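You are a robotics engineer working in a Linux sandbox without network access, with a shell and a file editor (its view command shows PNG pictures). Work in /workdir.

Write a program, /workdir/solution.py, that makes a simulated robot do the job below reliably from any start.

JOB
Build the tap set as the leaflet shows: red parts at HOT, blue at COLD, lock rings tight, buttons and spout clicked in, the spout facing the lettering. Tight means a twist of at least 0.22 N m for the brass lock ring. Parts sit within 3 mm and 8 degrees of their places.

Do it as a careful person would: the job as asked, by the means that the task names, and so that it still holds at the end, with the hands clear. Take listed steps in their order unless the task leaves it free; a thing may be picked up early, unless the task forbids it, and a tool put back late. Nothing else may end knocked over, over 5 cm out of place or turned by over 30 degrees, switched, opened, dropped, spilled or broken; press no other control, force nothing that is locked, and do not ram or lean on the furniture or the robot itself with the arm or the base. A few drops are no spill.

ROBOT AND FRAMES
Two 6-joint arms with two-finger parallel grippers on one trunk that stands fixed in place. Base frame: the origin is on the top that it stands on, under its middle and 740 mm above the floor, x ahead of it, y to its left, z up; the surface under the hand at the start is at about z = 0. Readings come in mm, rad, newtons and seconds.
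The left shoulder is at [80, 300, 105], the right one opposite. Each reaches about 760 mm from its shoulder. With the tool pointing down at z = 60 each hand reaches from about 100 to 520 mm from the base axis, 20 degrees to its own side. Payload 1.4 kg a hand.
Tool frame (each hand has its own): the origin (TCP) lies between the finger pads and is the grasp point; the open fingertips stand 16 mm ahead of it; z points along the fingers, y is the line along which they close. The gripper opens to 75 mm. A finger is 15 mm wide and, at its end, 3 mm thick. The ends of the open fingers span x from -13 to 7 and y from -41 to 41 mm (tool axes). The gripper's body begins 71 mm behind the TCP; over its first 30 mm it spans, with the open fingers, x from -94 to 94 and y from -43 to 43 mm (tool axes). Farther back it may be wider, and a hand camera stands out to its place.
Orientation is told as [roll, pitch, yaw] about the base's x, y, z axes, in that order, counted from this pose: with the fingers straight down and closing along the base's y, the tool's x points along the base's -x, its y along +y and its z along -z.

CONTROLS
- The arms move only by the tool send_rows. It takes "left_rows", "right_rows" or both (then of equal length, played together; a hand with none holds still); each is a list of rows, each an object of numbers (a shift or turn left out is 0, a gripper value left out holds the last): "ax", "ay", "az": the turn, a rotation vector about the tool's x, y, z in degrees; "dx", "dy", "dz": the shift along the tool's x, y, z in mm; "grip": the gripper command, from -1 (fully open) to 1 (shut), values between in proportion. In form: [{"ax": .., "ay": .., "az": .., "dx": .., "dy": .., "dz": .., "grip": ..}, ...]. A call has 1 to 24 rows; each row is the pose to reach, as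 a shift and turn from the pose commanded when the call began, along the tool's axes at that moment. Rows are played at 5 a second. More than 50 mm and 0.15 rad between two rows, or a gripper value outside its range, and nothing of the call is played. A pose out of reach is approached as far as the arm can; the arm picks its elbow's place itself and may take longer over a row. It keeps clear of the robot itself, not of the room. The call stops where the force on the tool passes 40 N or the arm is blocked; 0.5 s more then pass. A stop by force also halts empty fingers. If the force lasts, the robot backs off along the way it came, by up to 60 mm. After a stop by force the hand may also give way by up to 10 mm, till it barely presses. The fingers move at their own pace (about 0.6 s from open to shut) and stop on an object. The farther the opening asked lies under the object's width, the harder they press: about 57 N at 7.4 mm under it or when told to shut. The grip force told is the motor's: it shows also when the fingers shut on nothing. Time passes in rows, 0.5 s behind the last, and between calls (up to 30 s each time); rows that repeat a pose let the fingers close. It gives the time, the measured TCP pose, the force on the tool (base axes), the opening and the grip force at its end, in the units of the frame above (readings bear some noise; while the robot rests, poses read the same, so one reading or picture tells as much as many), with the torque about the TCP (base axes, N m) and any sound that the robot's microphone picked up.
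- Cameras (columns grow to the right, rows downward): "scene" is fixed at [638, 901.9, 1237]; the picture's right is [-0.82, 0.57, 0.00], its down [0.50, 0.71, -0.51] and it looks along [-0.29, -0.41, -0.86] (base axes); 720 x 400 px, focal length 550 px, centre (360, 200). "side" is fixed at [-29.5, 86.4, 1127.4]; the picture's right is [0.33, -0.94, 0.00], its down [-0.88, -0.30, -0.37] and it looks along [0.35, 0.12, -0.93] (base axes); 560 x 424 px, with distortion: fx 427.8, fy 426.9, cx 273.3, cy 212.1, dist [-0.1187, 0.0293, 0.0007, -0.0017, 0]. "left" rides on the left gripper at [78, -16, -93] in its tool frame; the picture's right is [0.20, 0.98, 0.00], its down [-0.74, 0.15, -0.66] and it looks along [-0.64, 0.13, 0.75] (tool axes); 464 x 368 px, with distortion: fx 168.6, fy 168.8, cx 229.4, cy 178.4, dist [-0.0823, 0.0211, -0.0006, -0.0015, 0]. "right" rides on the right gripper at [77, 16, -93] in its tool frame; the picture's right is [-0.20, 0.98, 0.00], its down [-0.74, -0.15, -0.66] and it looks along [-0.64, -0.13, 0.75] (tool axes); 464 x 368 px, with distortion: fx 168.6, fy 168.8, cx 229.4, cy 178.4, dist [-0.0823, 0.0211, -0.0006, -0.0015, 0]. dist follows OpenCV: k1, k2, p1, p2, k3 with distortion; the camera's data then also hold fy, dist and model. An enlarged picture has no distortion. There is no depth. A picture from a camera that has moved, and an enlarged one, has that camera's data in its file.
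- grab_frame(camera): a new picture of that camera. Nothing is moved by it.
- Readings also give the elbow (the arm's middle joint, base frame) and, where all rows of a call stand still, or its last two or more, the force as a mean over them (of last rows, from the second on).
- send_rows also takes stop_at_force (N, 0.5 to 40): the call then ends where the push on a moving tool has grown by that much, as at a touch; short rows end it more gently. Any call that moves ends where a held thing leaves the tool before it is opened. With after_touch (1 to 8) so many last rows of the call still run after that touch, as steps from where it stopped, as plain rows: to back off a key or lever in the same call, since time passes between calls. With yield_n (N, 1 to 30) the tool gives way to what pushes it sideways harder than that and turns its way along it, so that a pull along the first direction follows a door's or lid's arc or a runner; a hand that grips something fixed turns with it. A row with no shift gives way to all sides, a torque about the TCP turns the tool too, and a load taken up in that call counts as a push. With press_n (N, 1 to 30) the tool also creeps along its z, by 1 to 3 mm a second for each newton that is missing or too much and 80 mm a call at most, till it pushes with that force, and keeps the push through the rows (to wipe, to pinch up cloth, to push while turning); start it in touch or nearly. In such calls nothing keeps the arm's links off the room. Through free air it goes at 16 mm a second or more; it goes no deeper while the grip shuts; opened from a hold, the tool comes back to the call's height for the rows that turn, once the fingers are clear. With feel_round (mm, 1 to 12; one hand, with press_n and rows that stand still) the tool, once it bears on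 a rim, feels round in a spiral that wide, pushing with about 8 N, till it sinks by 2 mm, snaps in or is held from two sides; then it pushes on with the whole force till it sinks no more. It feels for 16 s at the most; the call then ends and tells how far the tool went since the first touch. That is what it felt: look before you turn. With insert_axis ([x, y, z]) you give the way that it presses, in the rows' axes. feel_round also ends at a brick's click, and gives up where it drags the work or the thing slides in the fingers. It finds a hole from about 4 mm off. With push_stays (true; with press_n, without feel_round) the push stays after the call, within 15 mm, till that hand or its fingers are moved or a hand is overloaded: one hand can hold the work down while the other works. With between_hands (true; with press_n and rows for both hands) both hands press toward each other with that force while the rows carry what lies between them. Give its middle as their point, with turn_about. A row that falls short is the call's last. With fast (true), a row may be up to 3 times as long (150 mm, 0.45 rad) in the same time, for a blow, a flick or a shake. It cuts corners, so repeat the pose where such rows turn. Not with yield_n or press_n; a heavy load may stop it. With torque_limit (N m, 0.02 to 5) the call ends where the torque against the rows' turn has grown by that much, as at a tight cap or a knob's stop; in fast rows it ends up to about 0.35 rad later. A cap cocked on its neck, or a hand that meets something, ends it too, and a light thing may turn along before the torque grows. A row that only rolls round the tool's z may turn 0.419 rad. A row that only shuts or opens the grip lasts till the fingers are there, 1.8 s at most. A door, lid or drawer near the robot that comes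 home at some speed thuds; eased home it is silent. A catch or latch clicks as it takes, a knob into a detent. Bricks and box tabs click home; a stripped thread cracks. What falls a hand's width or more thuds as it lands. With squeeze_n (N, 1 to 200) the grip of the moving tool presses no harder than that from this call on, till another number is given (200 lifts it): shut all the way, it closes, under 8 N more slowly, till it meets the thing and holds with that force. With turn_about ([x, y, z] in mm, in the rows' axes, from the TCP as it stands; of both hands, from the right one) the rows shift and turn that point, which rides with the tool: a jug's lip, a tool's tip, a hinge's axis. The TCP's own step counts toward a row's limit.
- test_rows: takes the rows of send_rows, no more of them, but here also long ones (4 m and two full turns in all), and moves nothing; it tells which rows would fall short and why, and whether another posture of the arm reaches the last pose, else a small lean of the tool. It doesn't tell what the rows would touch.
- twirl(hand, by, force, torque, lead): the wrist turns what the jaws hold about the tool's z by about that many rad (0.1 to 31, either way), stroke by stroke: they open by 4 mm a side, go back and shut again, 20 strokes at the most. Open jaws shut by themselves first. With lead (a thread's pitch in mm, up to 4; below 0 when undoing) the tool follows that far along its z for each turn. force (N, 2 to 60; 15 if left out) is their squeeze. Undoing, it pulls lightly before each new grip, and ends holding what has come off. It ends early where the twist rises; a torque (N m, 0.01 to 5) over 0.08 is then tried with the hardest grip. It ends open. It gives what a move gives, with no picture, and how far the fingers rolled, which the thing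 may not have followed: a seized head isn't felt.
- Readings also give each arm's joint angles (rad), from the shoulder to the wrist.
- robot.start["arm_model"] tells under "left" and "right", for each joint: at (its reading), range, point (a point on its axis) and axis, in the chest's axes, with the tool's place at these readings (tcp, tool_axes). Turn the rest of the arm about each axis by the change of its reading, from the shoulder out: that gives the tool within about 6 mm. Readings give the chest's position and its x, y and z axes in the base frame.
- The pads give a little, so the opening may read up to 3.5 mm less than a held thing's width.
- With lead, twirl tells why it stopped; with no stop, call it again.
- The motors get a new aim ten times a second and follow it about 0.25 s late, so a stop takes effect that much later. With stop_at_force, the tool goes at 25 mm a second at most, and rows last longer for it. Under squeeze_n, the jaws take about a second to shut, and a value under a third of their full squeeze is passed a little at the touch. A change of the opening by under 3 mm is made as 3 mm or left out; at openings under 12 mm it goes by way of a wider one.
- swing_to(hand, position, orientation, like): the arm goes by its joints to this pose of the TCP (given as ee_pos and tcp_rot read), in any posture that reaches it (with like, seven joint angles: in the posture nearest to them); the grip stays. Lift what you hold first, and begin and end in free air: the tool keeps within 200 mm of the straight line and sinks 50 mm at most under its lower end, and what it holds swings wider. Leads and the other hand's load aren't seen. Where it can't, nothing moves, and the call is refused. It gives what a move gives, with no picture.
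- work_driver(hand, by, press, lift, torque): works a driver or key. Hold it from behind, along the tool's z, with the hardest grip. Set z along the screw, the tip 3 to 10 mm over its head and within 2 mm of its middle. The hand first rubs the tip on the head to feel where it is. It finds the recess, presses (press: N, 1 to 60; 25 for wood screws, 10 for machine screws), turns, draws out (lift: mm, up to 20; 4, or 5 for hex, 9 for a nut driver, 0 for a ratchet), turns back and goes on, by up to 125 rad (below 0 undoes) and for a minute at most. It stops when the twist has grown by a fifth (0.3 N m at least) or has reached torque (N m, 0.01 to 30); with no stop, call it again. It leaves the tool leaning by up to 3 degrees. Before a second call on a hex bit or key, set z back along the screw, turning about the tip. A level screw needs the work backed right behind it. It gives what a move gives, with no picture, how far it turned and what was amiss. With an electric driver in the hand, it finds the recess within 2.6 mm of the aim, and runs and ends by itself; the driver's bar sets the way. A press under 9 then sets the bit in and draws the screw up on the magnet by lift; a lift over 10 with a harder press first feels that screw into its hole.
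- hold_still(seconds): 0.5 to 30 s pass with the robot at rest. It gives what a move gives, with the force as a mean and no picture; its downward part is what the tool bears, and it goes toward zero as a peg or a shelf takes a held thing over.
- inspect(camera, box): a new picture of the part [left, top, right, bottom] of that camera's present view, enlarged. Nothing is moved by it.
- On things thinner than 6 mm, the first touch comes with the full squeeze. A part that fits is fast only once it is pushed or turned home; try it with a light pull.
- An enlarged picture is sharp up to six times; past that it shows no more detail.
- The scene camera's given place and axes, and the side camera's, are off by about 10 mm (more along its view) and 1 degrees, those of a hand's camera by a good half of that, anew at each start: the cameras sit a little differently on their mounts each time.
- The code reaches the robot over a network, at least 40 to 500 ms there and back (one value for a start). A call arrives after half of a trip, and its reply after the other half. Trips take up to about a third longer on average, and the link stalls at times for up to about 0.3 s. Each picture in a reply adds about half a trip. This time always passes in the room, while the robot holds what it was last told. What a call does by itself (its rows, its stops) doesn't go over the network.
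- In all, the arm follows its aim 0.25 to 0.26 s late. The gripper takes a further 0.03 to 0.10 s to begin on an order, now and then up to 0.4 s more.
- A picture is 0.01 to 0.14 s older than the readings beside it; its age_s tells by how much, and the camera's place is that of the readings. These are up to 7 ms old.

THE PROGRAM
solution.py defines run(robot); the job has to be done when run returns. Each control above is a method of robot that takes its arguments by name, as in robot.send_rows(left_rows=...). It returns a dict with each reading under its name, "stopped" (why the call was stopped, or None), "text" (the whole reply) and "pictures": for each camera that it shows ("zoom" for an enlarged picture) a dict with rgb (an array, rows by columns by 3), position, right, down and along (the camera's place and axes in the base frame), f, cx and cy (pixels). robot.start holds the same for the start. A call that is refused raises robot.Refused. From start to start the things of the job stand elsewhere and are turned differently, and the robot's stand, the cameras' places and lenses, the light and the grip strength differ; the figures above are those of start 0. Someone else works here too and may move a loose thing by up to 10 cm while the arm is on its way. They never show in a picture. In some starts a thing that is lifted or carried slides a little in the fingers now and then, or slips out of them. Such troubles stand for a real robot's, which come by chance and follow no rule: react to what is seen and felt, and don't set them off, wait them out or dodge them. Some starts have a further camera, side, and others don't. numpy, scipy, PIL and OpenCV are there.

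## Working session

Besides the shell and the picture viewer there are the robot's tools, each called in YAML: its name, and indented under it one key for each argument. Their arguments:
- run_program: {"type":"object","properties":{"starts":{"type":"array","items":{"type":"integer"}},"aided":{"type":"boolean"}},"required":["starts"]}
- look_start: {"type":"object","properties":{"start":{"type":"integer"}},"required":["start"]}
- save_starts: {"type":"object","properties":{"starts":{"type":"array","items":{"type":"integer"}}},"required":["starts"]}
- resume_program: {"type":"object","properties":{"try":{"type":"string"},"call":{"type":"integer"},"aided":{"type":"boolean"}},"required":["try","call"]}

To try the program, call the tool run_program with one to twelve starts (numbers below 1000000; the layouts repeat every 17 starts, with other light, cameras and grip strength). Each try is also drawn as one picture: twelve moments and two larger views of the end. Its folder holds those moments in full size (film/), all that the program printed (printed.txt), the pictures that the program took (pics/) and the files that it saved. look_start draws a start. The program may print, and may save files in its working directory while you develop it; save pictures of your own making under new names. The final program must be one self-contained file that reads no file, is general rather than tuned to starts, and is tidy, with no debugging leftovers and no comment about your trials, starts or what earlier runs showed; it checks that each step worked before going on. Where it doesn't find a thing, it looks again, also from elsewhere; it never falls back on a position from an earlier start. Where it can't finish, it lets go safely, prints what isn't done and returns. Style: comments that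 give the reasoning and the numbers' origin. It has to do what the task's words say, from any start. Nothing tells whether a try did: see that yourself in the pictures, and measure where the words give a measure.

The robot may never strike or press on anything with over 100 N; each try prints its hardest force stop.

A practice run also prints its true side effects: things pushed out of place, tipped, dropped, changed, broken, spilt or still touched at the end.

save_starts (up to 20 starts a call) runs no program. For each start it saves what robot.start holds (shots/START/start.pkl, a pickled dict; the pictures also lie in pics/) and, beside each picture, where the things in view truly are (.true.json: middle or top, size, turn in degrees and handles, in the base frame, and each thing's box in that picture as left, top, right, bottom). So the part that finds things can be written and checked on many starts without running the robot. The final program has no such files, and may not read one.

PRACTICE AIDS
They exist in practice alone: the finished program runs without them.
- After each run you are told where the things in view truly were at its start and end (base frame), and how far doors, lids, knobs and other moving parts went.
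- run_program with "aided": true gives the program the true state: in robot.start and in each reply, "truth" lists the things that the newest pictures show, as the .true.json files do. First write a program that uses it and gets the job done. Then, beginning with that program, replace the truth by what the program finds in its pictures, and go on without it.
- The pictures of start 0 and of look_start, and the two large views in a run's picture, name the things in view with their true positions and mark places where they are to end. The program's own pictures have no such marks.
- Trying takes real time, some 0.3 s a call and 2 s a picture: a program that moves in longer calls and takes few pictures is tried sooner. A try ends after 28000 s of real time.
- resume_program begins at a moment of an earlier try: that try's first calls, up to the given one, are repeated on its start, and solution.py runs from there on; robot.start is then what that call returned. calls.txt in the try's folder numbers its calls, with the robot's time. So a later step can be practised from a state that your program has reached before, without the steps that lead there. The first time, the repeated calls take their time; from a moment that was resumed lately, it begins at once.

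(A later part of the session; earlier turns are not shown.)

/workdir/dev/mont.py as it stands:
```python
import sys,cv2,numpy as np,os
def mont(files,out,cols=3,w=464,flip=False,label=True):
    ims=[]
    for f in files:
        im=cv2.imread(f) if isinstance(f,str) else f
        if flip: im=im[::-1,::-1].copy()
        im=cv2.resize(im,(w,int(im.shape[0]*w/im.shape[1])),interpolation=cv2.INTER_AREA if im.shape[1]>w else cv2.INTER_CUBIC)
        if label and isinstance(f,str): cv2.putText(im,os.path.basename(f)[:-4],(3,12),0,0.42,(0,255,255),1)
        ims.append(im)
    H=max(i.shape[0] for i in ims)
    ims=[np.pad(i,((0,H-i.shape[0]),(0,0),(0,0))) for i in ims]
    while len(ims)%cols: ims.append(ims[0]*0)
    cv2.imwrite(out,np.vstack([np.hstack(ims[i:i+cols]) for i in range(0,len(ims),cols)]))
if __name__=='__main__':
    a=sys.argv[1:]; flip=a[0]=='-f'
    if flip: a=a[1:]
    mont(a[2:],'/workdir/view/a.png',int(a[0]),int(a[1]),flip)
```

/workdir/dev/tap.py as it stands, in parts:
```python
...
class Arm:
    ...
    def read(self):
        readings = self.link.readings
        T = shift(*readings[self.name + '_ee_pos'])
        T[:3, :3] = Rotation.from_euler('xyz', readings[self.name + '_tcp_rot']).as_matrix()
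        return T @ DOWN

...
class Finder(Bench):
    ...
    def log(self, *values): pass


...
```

View /workdir/runs/080_start5017/film.png

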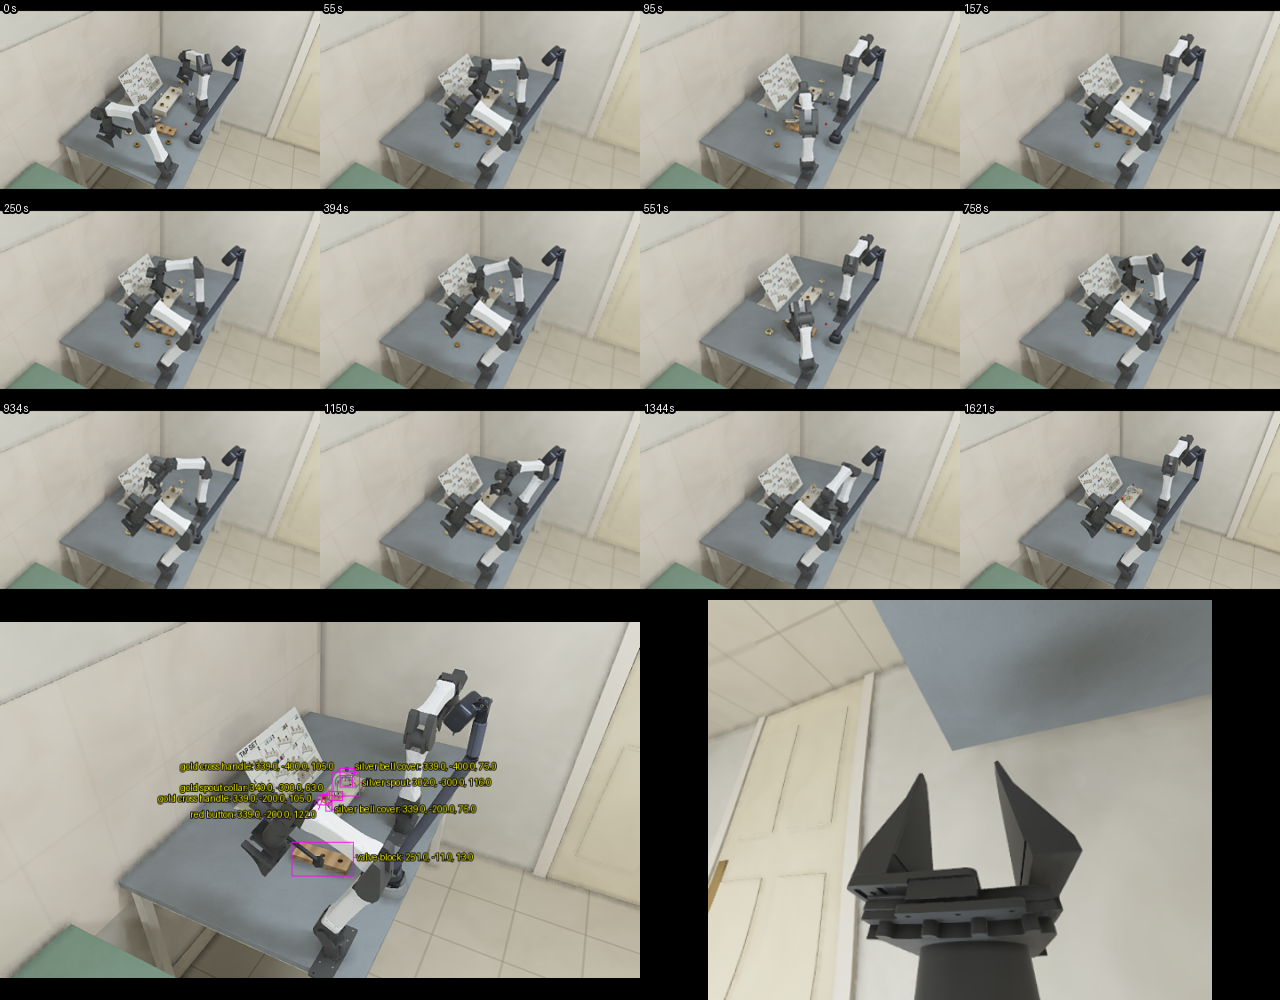

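```bash
cd /workdir; d=runs/080_start5012/pics; python3 dev/mont.py 5 320 $d/{832,833,838,846,852,853,906,907,951,994,1046,1050,1065,1074,1081,1083,1123,1174,1225,1226}_zoom.png; cp view/a.png view/b.png; ls runs/080_start5017/pics | grep png | sort -n | awk -F_ '$1>440 && $1<900' | sed 's/.png//; s/_zoom/z/; s/_right/r/; s/_left/l/' | tr '\n' ' '
```

```text
459z 530z 531z 536z 543z 547z 548z 566z 567z 572z 580r 581z 582z 583z 584z 585z 586z 587z 588z 589z 592r 593z 594z 596z 597z 598z 599z 600z 601z 602z 603z 604z 605z 608r 609z 610z 611z 612z 618l 619z 620z 621z 628r 629z 630z 631z 632z 633z 634z 635z 636z 639r 640z 641z 642z 643z 644z 645z 646z 647z 650r 651z 652z 653z 654z 655z 656z 657z 658z 659z 662r 663z 664z 665z 666z 668z 669z 672r 673z 674z 675z 676z 677z 678z 682r 683z 684z 685z 686z 687z 688z 689z 690z 691z 692z 693z 694z 695z 696z 697z 698z 699z 704r 705z 706z 709r 710z 711z 712z 713z 714z 715z 716z 717z 722l 723z 729z 741r 742z 743z 744z 745z 746z 747z 748z 749z 750z 751z 754r 755z 756z 757z 758z 759z 760z 764r 765z 766z 767z 768z 773r 774z 775z 776z 777z 780r 781z 782z 783z 788z 797r 798z 799z 800z 801z 802z 803z 804z 808r 809z 810z 811z 812z 813z 814z 816z 817z 818z 819z 820z 821z 822z 823z 824z 825z 826z 827z 833z 841r 842z 843z 844z 845z 846z 847z 848z 849z 852r 853z 858z 866z 871z 872z 890z 891z 896z 
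```

View /workdir/view/b.png

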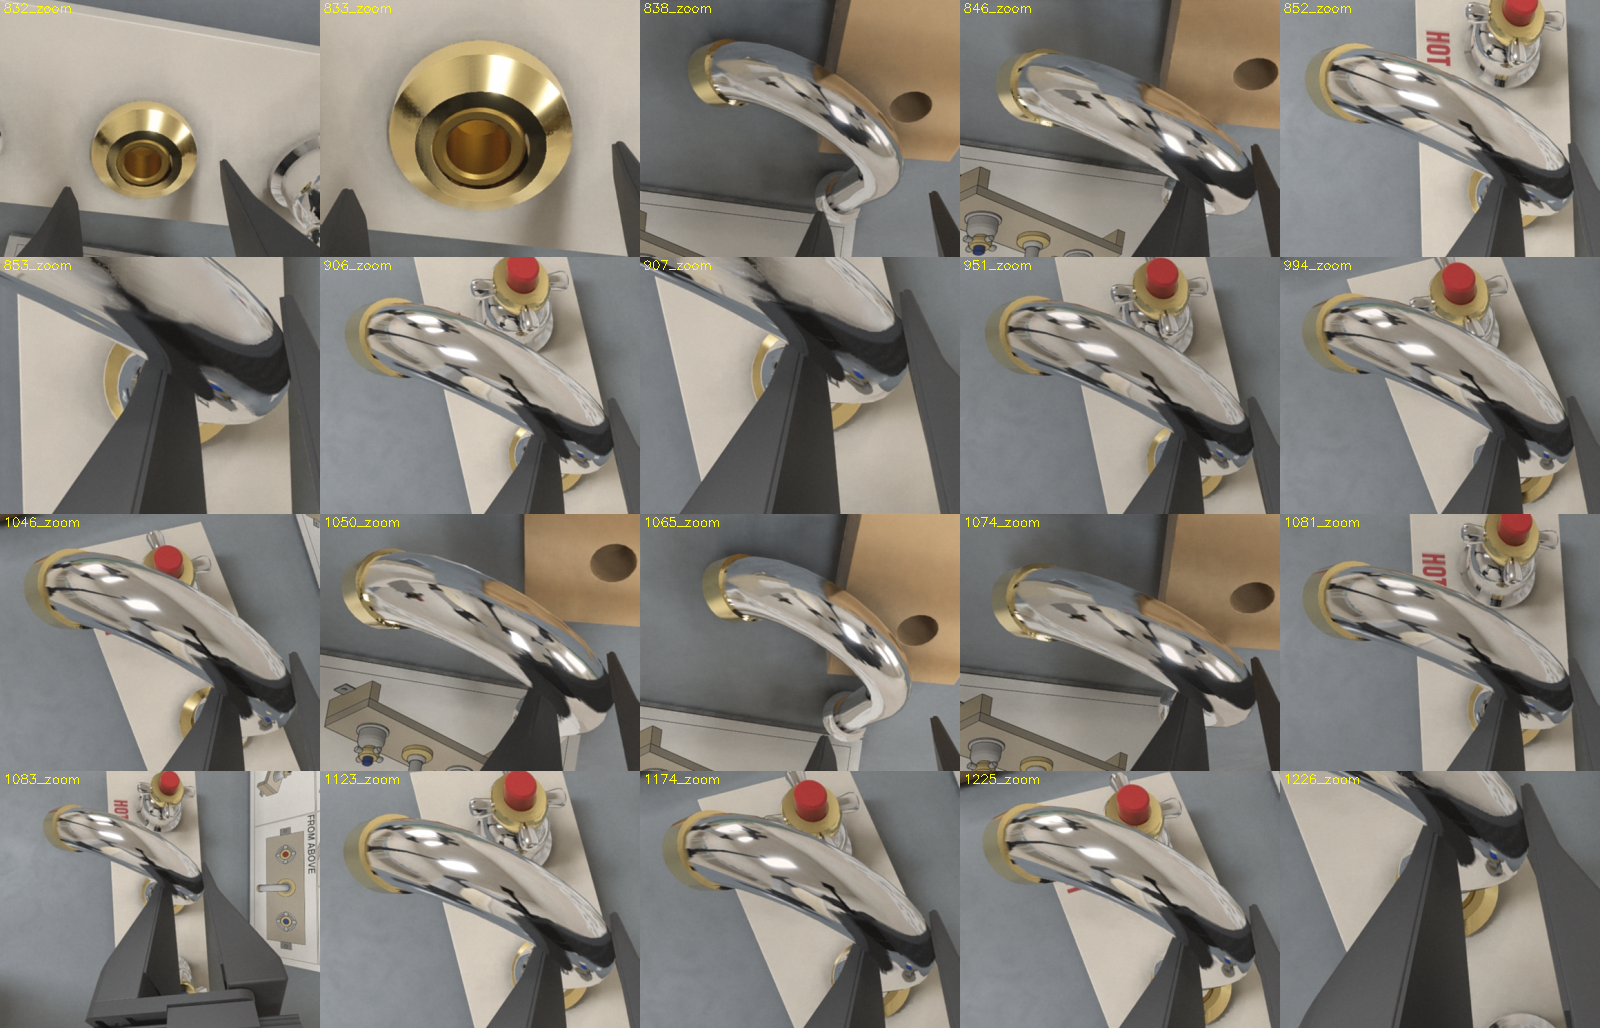

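```bash
cd /workdir; python3 - <<'EOF'
import glob,re
for f in sorted(glob.glob('/workdir/runs/0[5-7]*_start*/log.txt')):
    t=open(f).read()
    if 'STEP spout' not in t: continue
    t=t[t.index('STEP spout'):]
    lows=[l for l in t.split('\n') if ' low ' in l]
    if len(lows)>2:
        n=int(f.split('start')[1].split('/')[0])
        held=[l for l in t[:t.index(' low ')].split('\n') if ' held ' in l][-1]
        print(f.split('/')[3],'L%d'%(n%17),len(lows),held[held.rindex('['):],lows[-1][lows[-1].rindex('['):])
print(sum('STEP spout' in open(f).read() for f in glob.glob('/workdir/runs/0[5-7]*_start*/log.txt')))
EOF
awk '/STEP spout/{f=1} f' runs/072_start3023/log.txt | grep -E "grip|held|low|seat|TROUB|cost" | cut -c1-130 | head -50; sed -n 137,200p src/g_bench.py
```

```text
053_start60 L9 5 [ 10.53  14.42 100.59] [0.95 1.76]
054_start65 L14 37 [-68.24 -36.04  72.51] [1.82 2.99]
054_start77 L9 5 [ 6.46 26.33 99.83] [0.08 2.  ]
057_start2015 L9 36 [-12.58  26.77  99.7 ] [ 0. -0.]
057_start2021 L15 29 [ 0.52 -4.6  77.74] [0. 0.]
057_start2038 L15 29 [ 0.98 -3.32 77.59] [0. 0.]
057_start2055 L15 36 [-4.25 -1.12 75.7 ] [ 0. -0.]
062_start2028 L5 6 [-1.49 -0.61 78.2 ] [-1.74 -0.98]
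066_start3006 L14 37 [-67.87 -31.6   71.93] [2.12 2.78]
066_start3007 L15 3 [ 1.44  0.48 73.71] [-1.78  0.9 ]
066_start3008 L16 3 [73.25 -0.21 22.49] [-1.09  1.68]
072_start3023 L14 15 [-66.56 -30.2   82.13] [0. 0.]
072_start3028 L2 4 [-75.56 -78.98  67.54] [ 0.23 -1.99]
072_start3031 L5 8 [11.72 -0.16 77.52] [0. 0.]
076_start3046 L3 5 [  3.03 -97.93  80.54] [0.58 1.91]
076_start3051 L8 15 [-58.58   3.08  56.76] [-0.  0.]
87
1576 costs 88.33 inf inf
1576 grip right spout [426.56  46.81  18.17] lean 26.74 opening 37
1601 #174 held spout 0.59 [ 8.68 18.87 -1.88  5.61 -7.63 -3.57] [-64.06 -32.11  85.5 ]
1615 #175 held spout 0.52 [ 3.73 -2.28  1.51 -1.3  -2.04  0.16] [-66.56 -30.2   82.13]
1615 #176 seat seat 0.66 [-0.04 -1.03  0.62 -0.    0.1  -0.07]
1625 low [-3.45  3.55 11.74  0.69  0.93 -0.17] [-0. -0.]
1633 low [-0.29  2.86 11.57  0.85  0.67 -0.01] [2.   0.03]
1642 low [-3.14  3.92 11.22  0.8   0.49 -0.  ] [-1.02  1.72]
1650 low [-0.34 -0.13 11.55  0.83 -0.18 -0.01] [-0.98 -1.74]
1654 low [-0.38  4.07 11.07  1.04  0.45 -0.2 ] [0.98 1.74]
1659 low [-0.26  1.6  11.01  0.49 -0.14 -0.16] [-2.   -0.03]
1668 low [ 2.21 -0.41 10.84  0.55 -0.47 -0.08] [ 1.02 -1.72]
1674 #177 held spout 0.57 [  4.41 -19.88   1.55 -10.11  -1.7   -4.35] [-76.94 -37.85  66.3 ]
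1674 #178 seat seat 0.69 [-0.56 -1.05  0.91  0.    0.09 -0.02]
1686 low [ 2.96 -0.65 10.83 -0.11 -0.49 -0.1 ] [0. 0.]
1695 low [ 4.2  -0.21 11.13 -0.06 -0.39 -0.11] [3.45 0.57]
1704 low [ 0.93  2.44 12.8   0.1  -1.29 -0.24] [-2.22  2.71]
1712 low [-0.17 -3.45  9.65  0.05 -0.59 -0.01] [-1.23 -3.28]
1720 low [ 3.1   1.28 11.34 -0.24 -0.68 -0.36] [1.23 3.28]
1729 low [-0.55  0.1  12.13  0.33 -0.97  0.02] [-3.45 -0.57]
1736 low [ 2.88 -2.71 10.14  0.1  -0.29  0.01] [ 2.22 -2.71]
1743 #179 held spout 0.68 [ 6.73  0.74  3.12 -0.19 -4.85 -1.25] [-78.72 -31.34  63.13]
1743 #180 seat seat 0.71 [-0.74 -1.73  0.62 -0.    0.01  0.1 ]
1754 low [-0.46  1.   -4.08  0.04 -0.31  0.18] [0. 0.]
1759 grip right spout [ 319.99 -164.66  112.6 ] lean 11.10 opening 37
1766 #181 seat seat 0.72 [ 0.07  0.08  0.22 -0.05  0.09  0.09]
1807 #183 seat seat 0.69 [-0.12 -0.65  1.09 -0.01  0.06 -0.15]
1814 #185 seat seat 0.66 [ 0.06 -0.43  1.67 -0.03 -0.   -0.21]
1820 #187 seat seat 0.59 [-0.71  0.54  0.36  0.12  0.11  0.05]
1825 #189 seat seat 0.62 [-0.27 -0.68 -0.09 -0.05  0.   -0.16]
    def seat_costs(self, kind, y, grips, heights):
        """For each grip and each turn of the part on its seat, the cost of fitting it. The spout is turned
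        home afterwards, which costs the more the farther it has to go."""
        tools = (self.deck @ shift(y=y) @ kind.turns @ grips[:, None]).reshape(-1, 4, 4)
        costs = tightness(self.main, shift(z=kind.over) @ tools) / 2
        left = np.isfinite(costs)
        homes = shift(z=kind.home) @ tools[left]
        costs[left] += self.pose_costs(self.main, homes, seat_opening(kind), heights, (0, 25))
        return costs.reshape(len(grips), -1) + (kind is SPOUT) * 0.1 * np.abs(heading(kind.turns[:, :, 0]))

    def direct_grip(self, thing, y):
        """The cost and the number of the best grip with which the main arm can both take a part and fit it."""
        numbers, costs = self.best_grips(self.main, thing)
        heights, best = self.heights(self.main, thing), (np.inf, None)
        for first in range(0, min(len(numbers), 2400), 60):
            if costs[first] > best[0] - 10:
                break
            chosen = numbers[first:first + 60]
            fitting = self.seat_costs(thing.kind, y, thing.kind.grips.after[chosen], heights).min(axis=1)
            totals = costs[first:first + 60] + 0.7 * fitting
            if totals.min() < best[0]:
                best = totals.min(), chosen[totals.argmin()]
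        return best

    def fitting_grips(self, thing, y):
        """The numbers of some good grips with which a part could be taken off the table and fitted, and the
        costs of fitting it with them."""
        grips, rests = thing.kind.grips, thing.kind.rests[:2 if thing.kind is SPOUT else 1]
        steep = np.any([angle((rest @ grips.after)[:, :3, 2], -UP) < 55 for rest in rests], axis=0)
        numbers = RANDOM.permutation(np.flatnonzero(steep & (grips.costs < 20)))[:800]
        costs = 0.7 * self.seat_costs(thing.kind, y, grips.after[numbers], self.heights(self.main, thing)).min(axis=1)
        best = np.argsort(costs)[:min(150, np.isfinite(costs).sum())]
        return numbers[best], costs[best]

    def free_places(self, thing, heights, count=8000):
        """Random poses in which a part could rest on the table, clear of other things and of the arms' feet."""
        kind = thing.kind
        places = shift(RANDOM.uniform(130, 600, count), self.main.side * RANDOM.uniform(-250, 650, count))
        places = places @ turn('z', RANDOM.uniform(0, 360, count))
        poses = places @ np.array(kind.rests)[RANDOM.integers(len(kind.rests), size=count)]
        outline = carry(poses, cloud(kind.shape, kind.shape.radius / 3))
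        spans = [norm(places[:, :2, 3] - arm.base[:2], axis=1) for arm in self.arms]
        return poses[(heights.at(outline, 24).max(axis=-1) == 0) & (np.min(spans, axis=0) > 250)]

    def prospects(self, thing, poses, numbers, costs):
        """What it would still cost to fit a part from each of these poses, going by twelve of its fitting grips.
        Where none of them can be made, at least being upright and near the main arm counts."""
        away = norm(poses[:, :2, 3] - self.main.base[:2], axis=1)
        least = 400 + 3 * angle(poses[:, :3, 2], UP) * (thing.kind is not SPOUT) + 0.5 * np.abs(away - 330)
        heights = self.heights(self.main, thing)
        for picks in RANDOM.integers(len(numbers), size=(12, len(poses))) if len(numbers) else ():
            taking = self.grip_costs(self.main, thing.kind, poses, numbers[picks], heights)
            least = np.minimum(least, costs[picks] + taking)
        return least

    def resting_place(self, arm, thing, grips, costs, poses, prospects):
        """The best of these poses for the arm to set a part down in, with one of these grips: the cost of it
        all, the index of the grip and the pose."""
        heights, opening = self.heights(arm, thing), opening_for(thing.kind.grips.widths.max())
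        places, picks = RANDOM.integers(len(poses), size=30000), RANDOM.integers(len(grips), size=30000)
        tools = poses[places] @ grips[picks]
        above = np.where(tools[:, 2, 2] < -0.45, tightness(arm, shift(z=LIFT) @ tools) / 2, np.inf)
        totals = costs[picks] + prospects[places] + above
        best = np.argsort(totals + 0.7 * angle(tools[:, :3, 2], -UP))[:3000]
```

```bash
cd /workdir; d=runs/080_start5017/pics; python3 dev/mont.py 5 320 $d/572_zoom.png $d/580_right.png $d/{723,729}_zoom.png $d/741_right.png $d/{783,788}_zoom.png $d/797_right.png $d/{827,833}_zoom.png $d/841_right.png $d/849_zoom.png $d/852_right.png $d/{853,858}_zoom.png; sed -n 1,302p src/h_find.py | grep -n "def "
```

```text
12:    def travel(self, arm, goal, *then):
18:    def park(self, arm):
22:    def go_to_look(self, arm, goal):
31:    def route(self, arm, goal, *then):
45:    def begin(self):
72:    def new_posture(self, calibration, arm):
80:    def find_deck(self, calibration):
96:    def see_deck(self, calibration, arm, pose):
117:    def see_leaflet(self):
132:    def cover(self, view, without=None):
136:    def missing(self):
139:    def search(self, looks, fallen=False, near=None):
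160:    def lookouts(self, arm, spots):
177:    def scan(self, arm, fallen):
201:    def bare(self, view, level):
210:    def see_block(self, arm, wide):
218:    def see_standing(self, arm, wide, holder):
226:    def see_lying(self, arm, wide, ray):
238:    def near(self, place, without=None):
242:    def identify(self, arm, wide, ray, level, fallen):
256:    def accept(self, view, fits, level, fallen=False):
269:    def search_anew(self, thing):
277:    def loose(self, kind, seat):
286:    def note(self, *values): pass
288:    def log(self, *values): pass
291:def closeness(spots, place, reach):
295:def oddities(view, bare):
```

View /workdir/view/a.png

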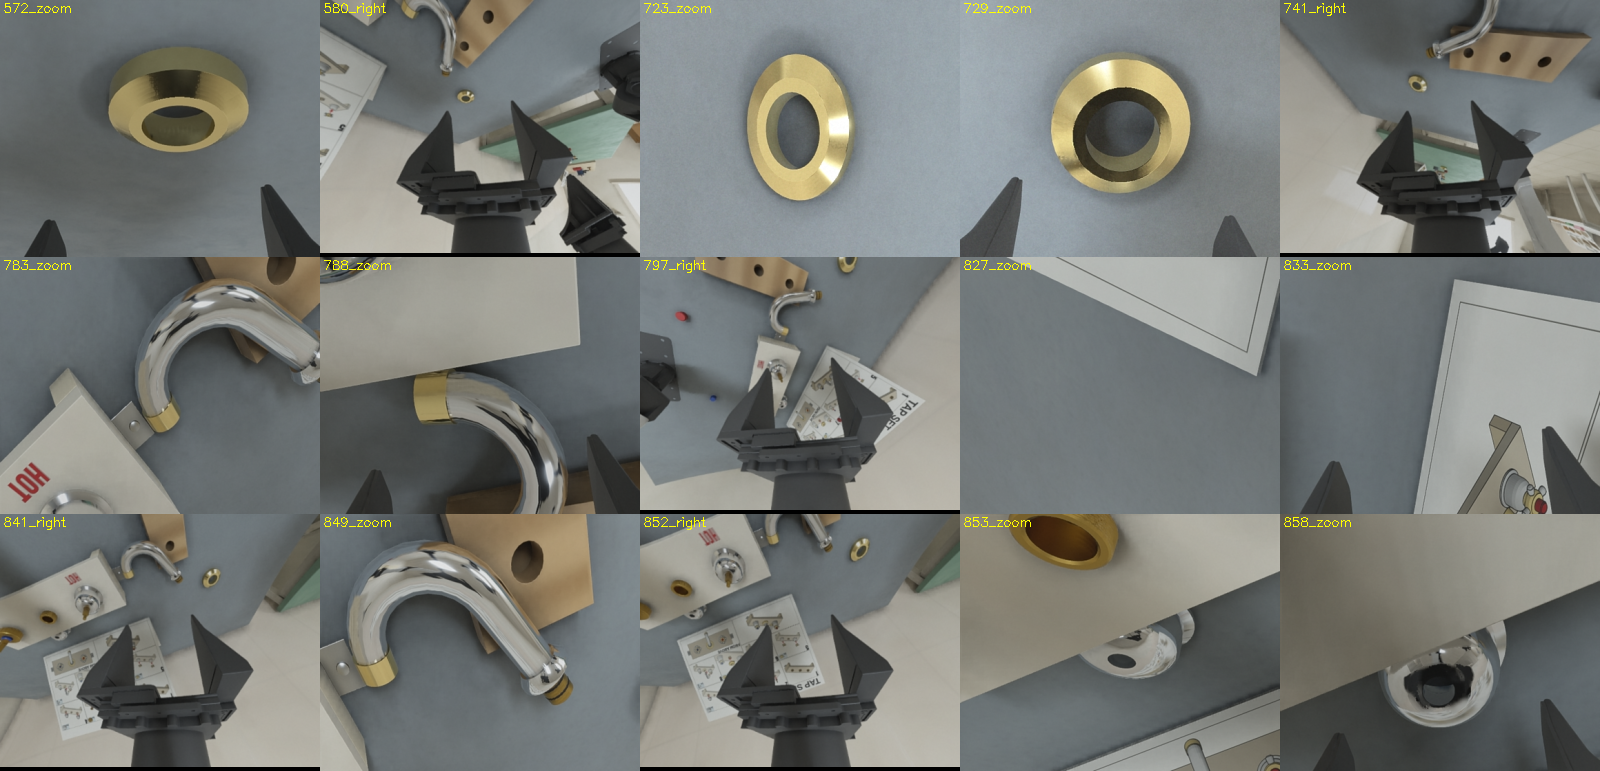

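```bash
cd /workdir; sed -n 128,302p src/h_find.py; cat src/d_colour.py
```

```text
        self.things.append(Thing(LEAFLET, pose))

    # -- the search

    def cover(self, view, without=None):
        limbs = [limb for arm in self.arms for limb in arm.limbs(arm.pose)]
        return Cover(view, self.standing(without) + view.own()[:1] + limbs)

    def missing(self):
        return [kind for kind, count in COUNTS.items() if sum(thing.kind is kind for thing in self.things) < count]

    def search(self, looks, fallen=False, near=None):
        """Look round till nothing is missing, each time from where most is seen of what is least known. A thing
        that was lost is first looked for near its last place; if it has fallen, it may lie any way up, and also
        on the deck or the block."""
        spots = grid((700, 30), (900, 30), (0, 1))
        spots = spots[self.within_reach(spots)]
        spots = np.vstack([spots + 8 * UP, spots + 120 * UP])
        wanted = (spots[:, 2] < 50) * (1.0 if near is None else 0.02 + closeness(spots, near, 90))
        for _ in range(looks):
            if not self.missing():
                break
            choices = [(arm, *self.lookouts(arm, spots)) for arm in self.arms]
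            gains = [seen @ wanted * (1.0 if arm is self.main else 0.7) for arm, _, seen in choices]
            k = int(gains[1].max() > gains[0].max())
            arm, poses, seen = choices[k]
            if self.go_to_look(arm, poses[gains[k].argmax()]):
                wanted *= 1 - 0.8 * seen[gains[k].argmax()]
                for place in self.scan(arm, fallen):
                    wanted += 0.3 * closeness(spots, place, 45)
        self.lost = [thing for thing in self.lost if thing.kind in self.missing()]

    def lookouts(self, arm, spots):
        """Many safe poses for looking, and for each how well it shows each spot, from 0 to 1."""
        heights = self.heights(arm)
        # The helping arm is not swung outward, where the table ends. Unseen things may stand 140 mm high.
        outward = 110 if arm is self.main else 5
        poses = arm.around(*RANDOM.uniform([-70, 130, 150, 5, -110], [outward, 420, 300, 45, 110], (1000, 5)).T)
        poses = poses[arm.room(poses) > 6]
        hands = carry(poses, hand_cloud(75)[::3])
        poses = poses[np.min(hands[..., 2] - np.maximum(heights.at(hands, 24) + 25, 155), axis=1) > 0]
        cameras = poses @ arm.mount
        x, y, z = np.moveaxis(carry(inv(cameras), spots), -1, 0)
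        far = np.sqrt(x * x + y * y + z * z)
        # Only that half of the picture counts which is free of the fingers.
        seen = (np.abs(x) < 1.1 * z) & (y < -0.03 * z) & (y > -0.85 * z)
        seen = seen * np.clip((620 - far) / 250, 0, 1) * np.clip((cameras[:, 2, 3:] / far - 0.42) / 0.3, 0, 1)
        return poses, seen * heights.shows(cameras[:, :3, 3], spots)

    def scan(self, arm, fallen):
        """Look closely at all that is neither known nor bare in this arm's view. Returns the places of coloured
        patches that remain unexplained."""
        view, riddles = arm.look(), []
        self.note('scan', view, None, None)
        if BLOCK in self.missing():
            self.see_block(arm, view)
        for holder in [thing for thing in self.things if thing.kind is BLOCK and SPOUT in self.missing()]:
            self.see_standing(arm, view, holder.pose)
        for level in (0.0, DECK_HEIGHT, BLOCK.shape.high[2]) if fallen else (0.0,):
            ground, bare = self.bare(view, level)
            odd = oddities(view, bare) * bare if bare.sum() > 100 else np.zeros(1)
            for _ in range(20):
                strength = cv2.GaussianBlur(odd, (0, 0), 3.0)
                if strength.max() < 0.2 or not self.missing():
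                    break
                at = np.unravel_index(strength.argmax(), strength.shape)
                if self.identify(arm, view, unit(ground[at] - view.eye), level, fallen):
                    odd *= self.bare(view, level)[1]
                elif np.abs(tones(view)[at][0]) > 0.3:
                    riddles.append(ground[at])
                odd *= norm(ground - ground[at], axis=-1) > 28
        return riddles

    def bare(self, view, level):
        """Each pixel's place at this level, and whether nothing but a surface there is expected in it."""
        pixels = np.moveaxis(np.indices(view.size[::-1])[::-1], 0, -1).astype(float)
        ground = view.at_height(pixels, level)
        steep = norm(ground - view.eye, axis=-1) < 2.3 * (view.eye[2] - level)
        steep &= pixels[..., 1] < view.centre[1] + 25
        flat = np.abs(Heights(self.standing()).at(ground, 2) - level) < 3
        return ground, steep & flat & self.within_reach(ground) & self.cover(view).shows(ground, pixels)

    def see_block(self, arm, wide):
        places, widths = blobs(wide, coloured(wide, WOOD) & self.bare(wide, 0.0)[1], 20.0)
        if len(widths) and widths.max() > 70:
            place = places[widths.argmax()]
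            view = arm.zoom(box_round(wide, place + grid((115, 115), (115, 115), (0, 1)), 0))
            fit = find_resting(BLOCK, BLOCK.rests[0], view, unit(place - view.eye), 0.0, self.near(place), 42.0)
            self.accept(view, [(BLOCK, fit)], 0.0)

    def see_standing(self, arm, wide, holder):
        others = self.near(holder[:3, 3])
        fit = find_standing(holder, wide, others)
        self.log('standing', fit.quality)
        if fit.quality > 0.25 and wide.inside(wide.project(carry(fit.pose, SPOUT.shape.middle))):
            view = zoom_on(arm, SPOUT.shape, fit.pose, 20)
            self.accept(view, [(SPOUT, find_standing(holder, view, others))], HOLE_FLOOR)

    def see_lying(self, arm, wide, ray):
        if SPOUT not in self.missing():
            return False
        heights = Heights(self.standing())
        poses, score = find_spout(self.cover(wide), heights, spouts_on(wide, ray))
        self.log('spout score', score)
        if score < 0.4 or not wide.inside(wide.project(carry(poses[0], SPOUT.shape.middle))):
            return False
        view = zoom_on(arm, SPOUT.shape, poses[0], 15)
        fit = refit_spout(self.cover(view), heights, poses[0], self.near(poses[0, :3, 3]))
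        return self.accept(view, [(SPOUT, fit)], 0.0)

    def near(self, place, without=None):
        return [(shape, pose) for shape, pose in self.standing(without)
                if norm(carry(pose, shape.middle) - place) < shape.radius + 150]

    def identify(self, arm, wide, ray, level, fallen):
        """Find out which of the missing things lies on this ray, if any."""
        place = wide.on_ray(ray, level + 15)
        view, others = arm.zoom(box_round(wide, place + grid((45, 45), (45, 45), (30, 30)), 0)), self.near(place)
        self.note('seed', view, (ray, level, [k.name for k in self.missing()]), None)
        close = np.zeros(view.size[::-1], np.uint8)
        cv2.circle(close, view.project(place).astype(int), int(42 * view.scale(place)), 1, -1)
        speck = 15 * view.scale(place) ** 2      # 15 square millimetres
        shown = {m for m in (RED, BLUE, BRASS, GOLD, CHROME) if np.sum(coloured(view, m) * close) > speck}
        kinds = [kind for kind in self.missing() if kind is not SPOUT and shown >= set(kind.shape.materials)]
        fits = [(kind, find_resting(kind, rest, view, ray, level, others))
                for kind in kinds for rest in kind.rests[:None if fallen else 1]]
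        return self.accept(view, fits, level, fallen) or self.see_lying(arm, wide, ray)

    def accept(self, view, fits, level, fallen=False):
        """Add the best of these (kind, fit) to the known things, if both its edges and its colours are right.
        It has to fit better if much of it is hidden, or if it is large and lies free, as chance edges then do more."""
        for kind, fit in sorted(fits, key=lambda pair: -pair[1].quality):
            share, colours = appearance(view, kind.shape, fit.pose, self.near(fit.pose[:3, 3]) + view.own())
            self.note('try', Thing(kind, fit.pose), view, fit, colours, share)
            strict = share < 0.7 or (kind in (SPOUT, BLOCK) and not level)
            if fit.quality > GOOD_FIT + 0.13 * strict and colours > 0.3 and share > 0.4:
                self.things.append(Thing(kind, kind.seen_resting(fit.pose, view.eye, level), fallen))
                self.log('FOUND', kind.name, self.things[-1].middle)
                return True
        return False

    def search_anew(self, thing):
        """Look for a part, any way up, round its last place. The block may have been moved together with a spout
        that stood in it."""
        gone = [thing] + [other for other in self.things if other.kind is BLOCK and thing.kind is SPOUT]
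        self.things, self.busy = [other for other in self.things if other not in gone], None
        self.lost += gone
        self.search(8, True, thing.middle)

    def loose(self, kind, seat):
        """The part of this kind to be fitted next: the one nearest to its seat."""
        for looks, fallen in ((0, False), (8, False), (8, True)):
            self.search(looks, fallen or bool(self.lost))      # a part that has slipped out can roll 300 mm away
            found = [thing for thing in self.things if thing.kind is kind and not thing.fitted]
            if found:
                return min(found, key=lambda thing: norm(thing.middle - seat[:3, 3]))
        raise Trouble('no loose %s is found' % kind.name)

    def note(self, *values): pass

    def log(self, *values): pass


def closeness(spots, place, reach):
    return np.exp(-0.5 * (norm(spots[:, :2] - place[:2], axis=1) / reach) ** 2)


def oddities(view, bare):
    """From 0 to 1, how much each pixel differs from the bare surface round it. Chrome shows by its
    highlights only, and shadows, which are darker but keep their tint, do not count."""
    levels = tones(view) - np.median(tones(view)[bare], axis=0)
    levels[~bare] = 0
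    around = cv2.medianBlur(np.clip(levels[..., 2] * 80 + 128, 0, 255).astype(np.uint8), 51) / 80 - 1.6
    odd = np.maximum(np.hypot(levels[..., 0], 1.5 * levels[..., 1]) - 0.15, levels[..., 2] - around - 0.12)
    return np.clip(odd / 0.2, 0, 1).astype(np.float32)
# ----------------------------------------------------------------------------------------------
# Colours
# ----------------------------------------------------------------------------------------------

def tones(view):
    """Warmth (red against blue), greenness and lightness of each pixel. As logarithms, shade has no
    effect on the first two."""
    if not hasattr(view, 'tones'):
        r, g, b = np.moveaxis(np.log(cv2.GaussianBlur(view.rgb.astype(np.float32), (0, 0), 0.8) + 8), -1, 0)
        view.tones = np.stack([r - b, g - (r + b) / 2, (r + g + b) / 3], axis=-1)
    return view.tones


def coloured(view, material):
    """The pixels that may show this material. Warmth and greenness are about 1.0 and -0.4 for red, -0.8
    and -0.1 for blue, 0.8 and 0.2 for brass, 0.4 and 0.14 for gold, and near 0 for the table and chrome."""
    warm, green, _ = np.moveaxis(tones(view), -1, 0)
    if material == RED:
        return (warm > 0.35) & (green < -0.14)
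    if material == BLUE:
        return warm < -0.45
    if material in (BRASS, GOLD):
        return (warm > 0.22) & (green > 0.12 * warm)
    return (warm > 0.3) & (np.abs(green) < 0.15) if material == WOOD else np.abs(warm) < 0.35


def appearance(view, shape, pose, others):
    """How much of a shape's near side is in sight, and the share of the right colour on that one of its
    materials which has the least."""
    points, faces = shape.scatter(900)
    eye, materials = carry(inv(pose), view.eye), shape.materials[faces]
    near = (np.sum(unit(eye - points) * shape.normals[faces], axis=1) > 0.3) & ~shape.hides(eye, points)
    points = carry(pose, points)
    seen = near & in_sight(view, points, others)
    pixels = view.project(points)
    picks = [(m, seen & (materials == m)) for m in set(materials) - {DARK}]
    shares = [look_up(view, coloured(view, m), pixels[pick]).mean() for m, pick in picks if pick.sum() > 4]
    return seen.sum() / near.sum(), min(shares, default=0.0)


def blobs(view, mask, z):
    """The patches of a mask: their middles (base frame) if they lie at height z, and their widths in mm."""
    count, _, stats, middles = cv2.connectedComponentsWithStats(mask.astype(np.uint8))
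    keep = (stats[:, cv2.CC_STAT_AREA] >= 6) & (np.arange(count) > 0)
    if not keep.any():
        return np.zeros((0, 3)), np.zeros(0)
    places = view.at_height(middles[keep], z)
    depth = (places - view.eye) @ view.pose[:3, 2]
    # Toward the picture's rim a pixel covers less of a thing than at its centre.
    areas = stats[keep, cv2.CC_STAT_AREA] * (depth / view.focal[0]) ** 2 * depth / norm(places - view.eye, axis=1)
    return places, np.sqrt(areas * 4 / np.pi)
```

```bash
cd /workdir; cat src/c_fit.py; sed -n 95,182p src/b_things.py
```

```text
# ----------------------------------------------------------------------------------------------
# Fitting a shape to the edges in pictures
# ----------------------------------------------------------------------------------------------

GOOD_FIT = 0.42      # the share of a shape's edges that a right fit finds is 0.5 to 0.8, a wrong one mostly under 0.35
RANDOM = np.random.default_rng(0)


def slopes(view):
    """The picture's change along its columns and rows, in lightness and two colour channels."""
    if not hasattr(view, 'slopes'):
        lab = cv2.cvtColor(view.rgb.astype(np.float32) / 255, cv2.COLOR_RGB2Lab)
        lab = cv2.GaussianBlur(lab, (0, 0), 0.9)
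        view.slopes = [cv2.Sobel(lab, cv2.CV_32F, dx, 1 - dx, ksize=3) / 8 for dx in (1, 0)]
        view.grain = np.median(norm(view.slopes[0][::3, ::3], axis=-1))
    return view.slopes


def sample(image, pixels):
    flat = pixels.reshape(-1, 1, 2).astype(np.float32)
    parts = [cv2.remap(image, flat[k:k + 30000], None, cv2.INTER_LINEAR) for k in range(0, len(flat), 30000)]
    return np.concatenate(parts).reshape(pixels.shape[:-1] + image.shape[2:])


def look_up(view, image, pixels, *layer):
    column, row = np.moveaxis(np.clip(np.round(pixels), 0, view.size - 1).astype(int), -1, 0)
    return image[(*layer, row, column)]


def contrast(view, pixels, normals):
    """From 0 to 1, how clearly an edge with this normal runs through these pixels (None: through each); and the
    picture's slope over that edge."""
    gx, gy = (g if pixels is None else sample(g, pixels) for g in slopes(view))
    nx, ny = normals[..., :1], normals[..., 1:]
    over, along = (np.sqrt(np.einsum('...i,...i', g, g)) for g in (gx * nx + gy * ny, gy * nx - gx * ny))
    clear = np.maximum(over - along - 1.5 * view.grain, 0)
    return clear / (clear + 2.0), over      # 2 Lab units a pixel: a weak but plain edge


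def in_sight(view, points, others):
    """Which points lie in the picture and behind none of the others, given as (shape, pose)."""
    seen = view.inside(view.project(points))
    for shape, pose in others:
        back = inv(pose)
        seen[seen] = ~shape.hides(carry(back, view.eye), carry(back, points[seen]))
    return seen


def edge_normals(view, points, tangents):
    pixels = view.project(points)
    t = unit(view.project(points + 0.1 * tangents) - pixels)
    return pixels, np.stack([-t[..., 1], t[..., 0]], axis=-1)


class Marks:
    """A shape's edges as one view should show them, and the picture's edges near each of them."""

    def __init__(self, shape, pose, view, reach, others=()):
        self.view = view
        spacing = max(2.5 / view.scale(carry(pose, shape.middle)), shape.radius / 45)
        numbers, along = shape.edges(carry(inv(pose), view.eye), spacing)
        seen = in_sight(view, carry(pose, shape.marks(numbers, along)[0]), others)
        self.numbers, self.along, self.spacing = numbers[seen], along[seen], spacing
        self.points, tangents = shape.marks(self.numbers, self.along)
        world = carry(pose, self.points)
        self.pixels, self.normals = edge_normals(view, world, tangents @ pose[:3, :3].T)
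        self.scale = view.focal[0] / ((world - view.eye) @ view.pose[:3, 2])      # pixels a millimetre
        self.spread = np.hypot(reach * self.scale, 0.6)[:, None]
        self.offsets = self.strength = np.zeros((0, 1))
        if seen.any():
            span = min(3 * self.spread.max(), 40.0)
            steps = np.arange(-span, span, 0.7)
            normals = self.normals[:, None]
            clear, slope = contrast(view, self.pixels[:, None] + steps[:, None] * normals, normals)
            a, b, c = slope[:, :-2], slope[:, 1:-1], slope[:, 2:]
            self.offsets = steps[1:-1] + 0.7 * np.clip((a - c) / np.minimum(2 * (a - 2 * b + c), -1e-6), -0.5, 0.5)
            self.strength = np.where((b > a) & (b >= c), clear[:, 1:-1], 0)

    def moves(self, pose, points=None):
        """How far each mark crosses its edge, in pixels, when the shape takes this pose."""
        world = carry(pose, self.points if points is None else points)
        return np.sum((self.view.project(world) - self.pixels) * self.normals, axis=-1)

    def match(self, moves):
        """For each mark the mean offset of the edges near it, and from 0 to 1 how sure that match is."""
        weights = self.strength * np.exp(-0.5 * ((self.offsets - moves[:, None]) / self.spread) ** 2)
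        total = weights.sum(axis=1)
        return (weights * self.offsets).sum(axis=1) / (total + 1e-9), total / (total + 0.15)

    @property
    def weights(self):
        # Marks within some 3 mm share their errors: 0.1 mm of the shape and 0.4 pixels of the picture.
        return min(self.spacing / 3, 1) / ((0.1 * self.scale) ** 2 + 0.4 ** 2)


class Fit:
    """The pose in which a shape's edges lie on those of the pictures, near a guess.

    slack gives the guess's errors (3 mm and 3 degrees along the shape's own axes, or a 6 x 6 matrix of
    their inverse covariance); reaches the distances in mm over which edges are matched, pass by pass.
    """

    def __init__(self, shape, guess, views, slack, reaches=(1.5, 0.8, 0.4, 0.2), others=(), past_hand=True):
        prior = np.diag(1 / np.square(slack)) if np.ndim(slack) == 1 else slack
        nudges = np.array([step(v) for v in 0.05 * np.eye(6)])
        self.pose = guess
        for reach in reaches:
            self.marks = [Marks(shape, self.pose, view, reach, [*others, *view.own() * past_hand]) for view in views]
            jacobians = [m.moves(self.pose @ nudges).T / 0.05 for m in self.marks]
            x, back = np.zeros(6), gap(self.pose, guess)
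            for _ in range(6):
                self.information, pull, hits = np.zeros((6, 6)), prior @ back, []
                for m, J in zip(self.marks, jacobians):
                    offsets, sure = m.match(J @ x)
                    weighted = J.T * sure * m.weights
                    self.information += weighted @ J
                    pull += weighted @ offsets
                    hits.append(sure)
                x = np.linalg.solve(self.information + prior, pull)
            self.pose = self.pose @ step(x)
        hits = np.concatenate(hits)
        self.quality = hits.sum() / (len(hits) + 5)


def finest(fits):
    return max(fits, key=lambda fit: fit.quality)


def edge_scores(shape, pose, offsets, view, tolerance, others=()):
    """For each shift of the pose (mm, base axes): the mean contrast within a tolerance (mm) of its edges."""
    scale = view.scale(carry(pose, shape.middle))
    points, tangents = shape.marks(*shape.edges(carry(inv(pose), view.eye), max(3 / scale, shape.radius / 20)))
    seen = in_sight(view, carry(pose, points), others)
    points = carry(pose, points[seen])
    normals = edge_normals(view, points, tangents[seen] @ pose[:3, :3].T)[1]
    sectors = np.round(heading(normals) / 22.5).astype(int) % 8
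    pixels = view.project(points + offsets[:, None])
    values = look_up(view, edge_maps(view, int(min(tolerance * scale, 12))), pixels, sectors) * view.inside(pixels)
    return values.sum(axis=1) / (len(points) + 5)


def best_fit(shape, guesses, offsets, view, slack, tolerance=0.8, others=(), tries=2):
    """The best of the fits that begin where the guesses, shifted by the offsets, meet the most edges."""
    found = []
    for guess in guesses:
        scores = edge_scores(shape, guess, offsets, view, tolerance, [*others, *view.own()])
        found.append((scores.max(), shift(*offsets[scores.argmax()]) @ guess))
    reaches = tolerance * np.array([1.6, 1.0, 0.6])
    starts = sorted(found, key=lambda pair: -pair[0])[:tries]
    return finest(Fit(shape, pose, [view], slack, (*reaches, 0.3, 0.2), others) for _, pose in starts)


def likeliest_fit(shape, guess, about, spread, view, others=()):
    """The best fit near a guess that may be off by a step of about this spread at the frame 'about'. Fits are
    begun at random, farther out if none is good; a pose that is less likely has to fit better."""
    to_shape = lever(inv(about) @ guess)
    slack, fits = inv(to_shape @ np.diag(spread) ** 2 @ to_shape.T), []
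    reaches = shape.radius ** 0.5 * np.array([0.35, 0.2, 0.1, 0.05])

    def merit(fit):
        return fit.quality - 0.035 * norm(gap(about, fit.pose @ inv(guess) @ about) / spread)

    for width in (1.0, 2.0, 3.5):
        for size in np.linspace(0, width, int(20 + shape.radius)):
            start = about @ step(RANDOM.normal(size=6) * spread * size) @ inv(about) @ guess
            fits.append(Fit(shape, start, [view], slack, reaches, others))
        if max(fits, key=merit).quality > GOOD_FIT + 0.13:
            break
    return Fit(shape, max(fits, key=merit).pose, [view], slack, (0.5, 0.3, 0.2), others)


def edge_maps(view, radius):
    """For eight directions of an edge, the best contrast within this many pixels."""
    maps = view.__dict__.setdefault('edge_maps', {})
    if 0 not in maps:
        normals = turn('z', np.arange(8) * 22.5)[:, :2, 0].astype(np.float32)
        maps[0] = np.array([contrast(view, None, normal)[0] for normal in normals])
    if radius not in maps:
        disc = cv2.getStructuringElement(cv2.MORPH_ELLIPSE, (2 * radius + 1,) * 2)
        maps[radius] = np.array([cv2.dilate(m, disc) for m in maps[0]])
    return maps[radius]


def grid(*spans):
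    """All combinations of the values from -extent to extent, for each (extent, spacing)."""
    return np.array(list(itertools.product(*(np.arange(-(e // s), e // s + 1) * s for e, s in spans))), float)
    return shift(z=z) @ turn('z', np.arange(turns) * 360 / turns)


# The tool's poses in the part's frame before and after the fingers shut, their openings then, and a cost.
Grips = collections.namedtuple('Grips', 'before after openings widths costs')


class Kind:
    """A kind of thing. Its frame has the origin in the middle of its underside, and z up as it is fitted.

    period: the turn about z after which it looks the same, 0 for a round one.
    pinches: where it can be taken, as (frames, width, cost).
    least_bite: how far past a pinch the fingertips have to reach.
    rests: the ways in which it lies still on a table, as (tilt about x, turn about its own z); the usual one first.
    over, home: its height above the deck while it is aimed, and once it is fitted.
    proud: how far above home it may stand when it has entered its seat but is not yet pushed in.
    """

    def __init__(self, name, shape, period, pinches=(), rests=((0, 0),), over=0.0, home=0.0, proud=2.5, least_bite=2):
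        self.name, self.shape, self.period, self.pinches = name, shape, period, pinches
        self.over, self.home, self.proud, self.least_bite = over, home, proud, least_bite
        self.rests = [self.grounded(turn('x', x) @ turn('z', z) @ shift(*-shape.middle)) for x, z in rests]
        self.turns = turn('z', np.arange(0, 360, period if 0 < period < 360 else 10))

    def grounded(self, pose):
        """This pose, raised or lowered till the thing touches the table."""
        return shift(z=-lowest(pose, self.shape.quads[:, 0])) @ pose

    def seen_resting(self, pose, eye, level):
        """This pose, moved along the line of sight, which a picture tells least, till it rests at this level."""
        way = carry(pose, self.shape.middle) - eye
        return shift(*way * (level + self.grounded(pose)[2, 3] - pose[2, 3]) / way[2]) @ pose

    def falls(self):
        """For each whole degree of tilt at which the part may be let go on the table, the tilt at which it comes
        to rest: it rolls the way in which its weight sinks. The opening fingers may nudge it by 8 degrees."""
        tilts, corners = np.arange(181), self.shape.quads[:, 0] - cloud(self.shape, 1.2).mean(axis=0)
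        heights, ends = -lowest(turn('x', tilts) @ turn('z', 45), corners), np.minimum(tilts + 8, 180)
        for _ in tilts:
            around = np.clip(ends + [[-1], [0], [1]], 0, 180)
            ends = around[heights[around].argmin(axis=0), tilts]
        return ends

    @property
    @functools.lru_cache(2)      # they take up to 25 MB for each kind
    def grips(self):
        """All grips that take the part at a pinch and touch it nowhere else. The tips reach 2 to 11 mm past the
        pinch and may be 4 mm off its middle, to get at a part that is hemmed in; a deep bite in the middle is
        safest. As last resorts, the fingers open less, or one finger of the wide open hand draws a squat, round
        part to the other."""
        choices = np.arange(-180, 180, 7.5), np.linspace(self.least_bite, 11, 4), (-4, 0, 4)
        pitch, bite, aside = np.array(list(itertools.product(*choices))).T
        points, found = cloud(self.shape, self.shape.radius / 12), []
        heights, backs, outsides = np.array([(z, x, y) for x, _, _, y, z in HULL]).T
        for frames, width, cost in self.pinches:
            far, is_round = (75 - width) / 2 - 6, self.period == 0
            styles = [(opening_for(width), 0, 0)]      # the opening, how far the part is drawn, and a cost
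            styles += [(round(width + 9), 0, 25)] * is_round + [(75, -far, 60), (75, far, 60)] * (is_round and far > 8)
            for frame in frames:
                tools = frame @ turn('y', -pitch) @ DOWN @ shift(x=aside, z=bite - TIP)
                x, y, z = np.moveaxis(carry(inv(tools), points), -1, 0)
                swept = opening_for(width) / 2 + np.interp(z, heights, outsides) + 2
                beside = (np.abs(y) > width / 2 + 1) & (np.abs(y) < swept)
                fouled = beside & (z < TIP + 1) & (x < 10) & (x > np.interp(z, heights, backs) - 2)
                free = ~np.any(fouled | (z < heights[0] + 6), axis=1)
                for opening, drawn, risk in styles:
                    costs = cost + risk + 2.5 * (11 - bite) + 7 * np.abs(aside)
                    found.append((*np.broadcast_arrays(opening, width, drawn, costs[free]), np.float32(tools[free])))
        openings, widths, drawn, costs, tools = map(np.concatenate, zip(*found))
        return Grips(tools @ np.float32(shift(y=drawn)), tools, openings, widths, costs)


def opening_for(width):
    return np.minimum(np.round(width + 16), 75)


ANY_WAY_UP = (0, 0), (90, 0), (180, 0)
COLOURS = ('red', RED), ('blue', BLUE)
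RED_VALVE, BLUE_VALVE = VALVES = tuple(
    Kind(name + ' valve', valve_shape(colour), 90, [(across(56, 4), 7, 0), (across(61, 4), 7, 20)],
         rests=((0, 0), (80.3, 0), (101.2, 0)), over=24, home=-8.3) for name, colour in COLOURS)
# The valve's top pin ends 68 mm above the deck, so parts that go over it are aimed from a little higher.
RING = Kind('lock ring', ring_shape(), 0, [(across(9), 36, 0)], rests=ANY_WAY_UP, over=76, home=9.2)
BELL = Kind('bell cover', bell_shape(), 0, [(across(19), 45, 0), (across(1.5, 12), 54, 40)],
            rests=((0, 0), (103, 0), (180, 0)), over=76)
HANDLE = Kind('cross handle', handle_shape(), 90,
              [(across(15.5, 4), 56.6, 0), (turn('z', 45) @ across(15.5, 4), 33.4, 20)],
```

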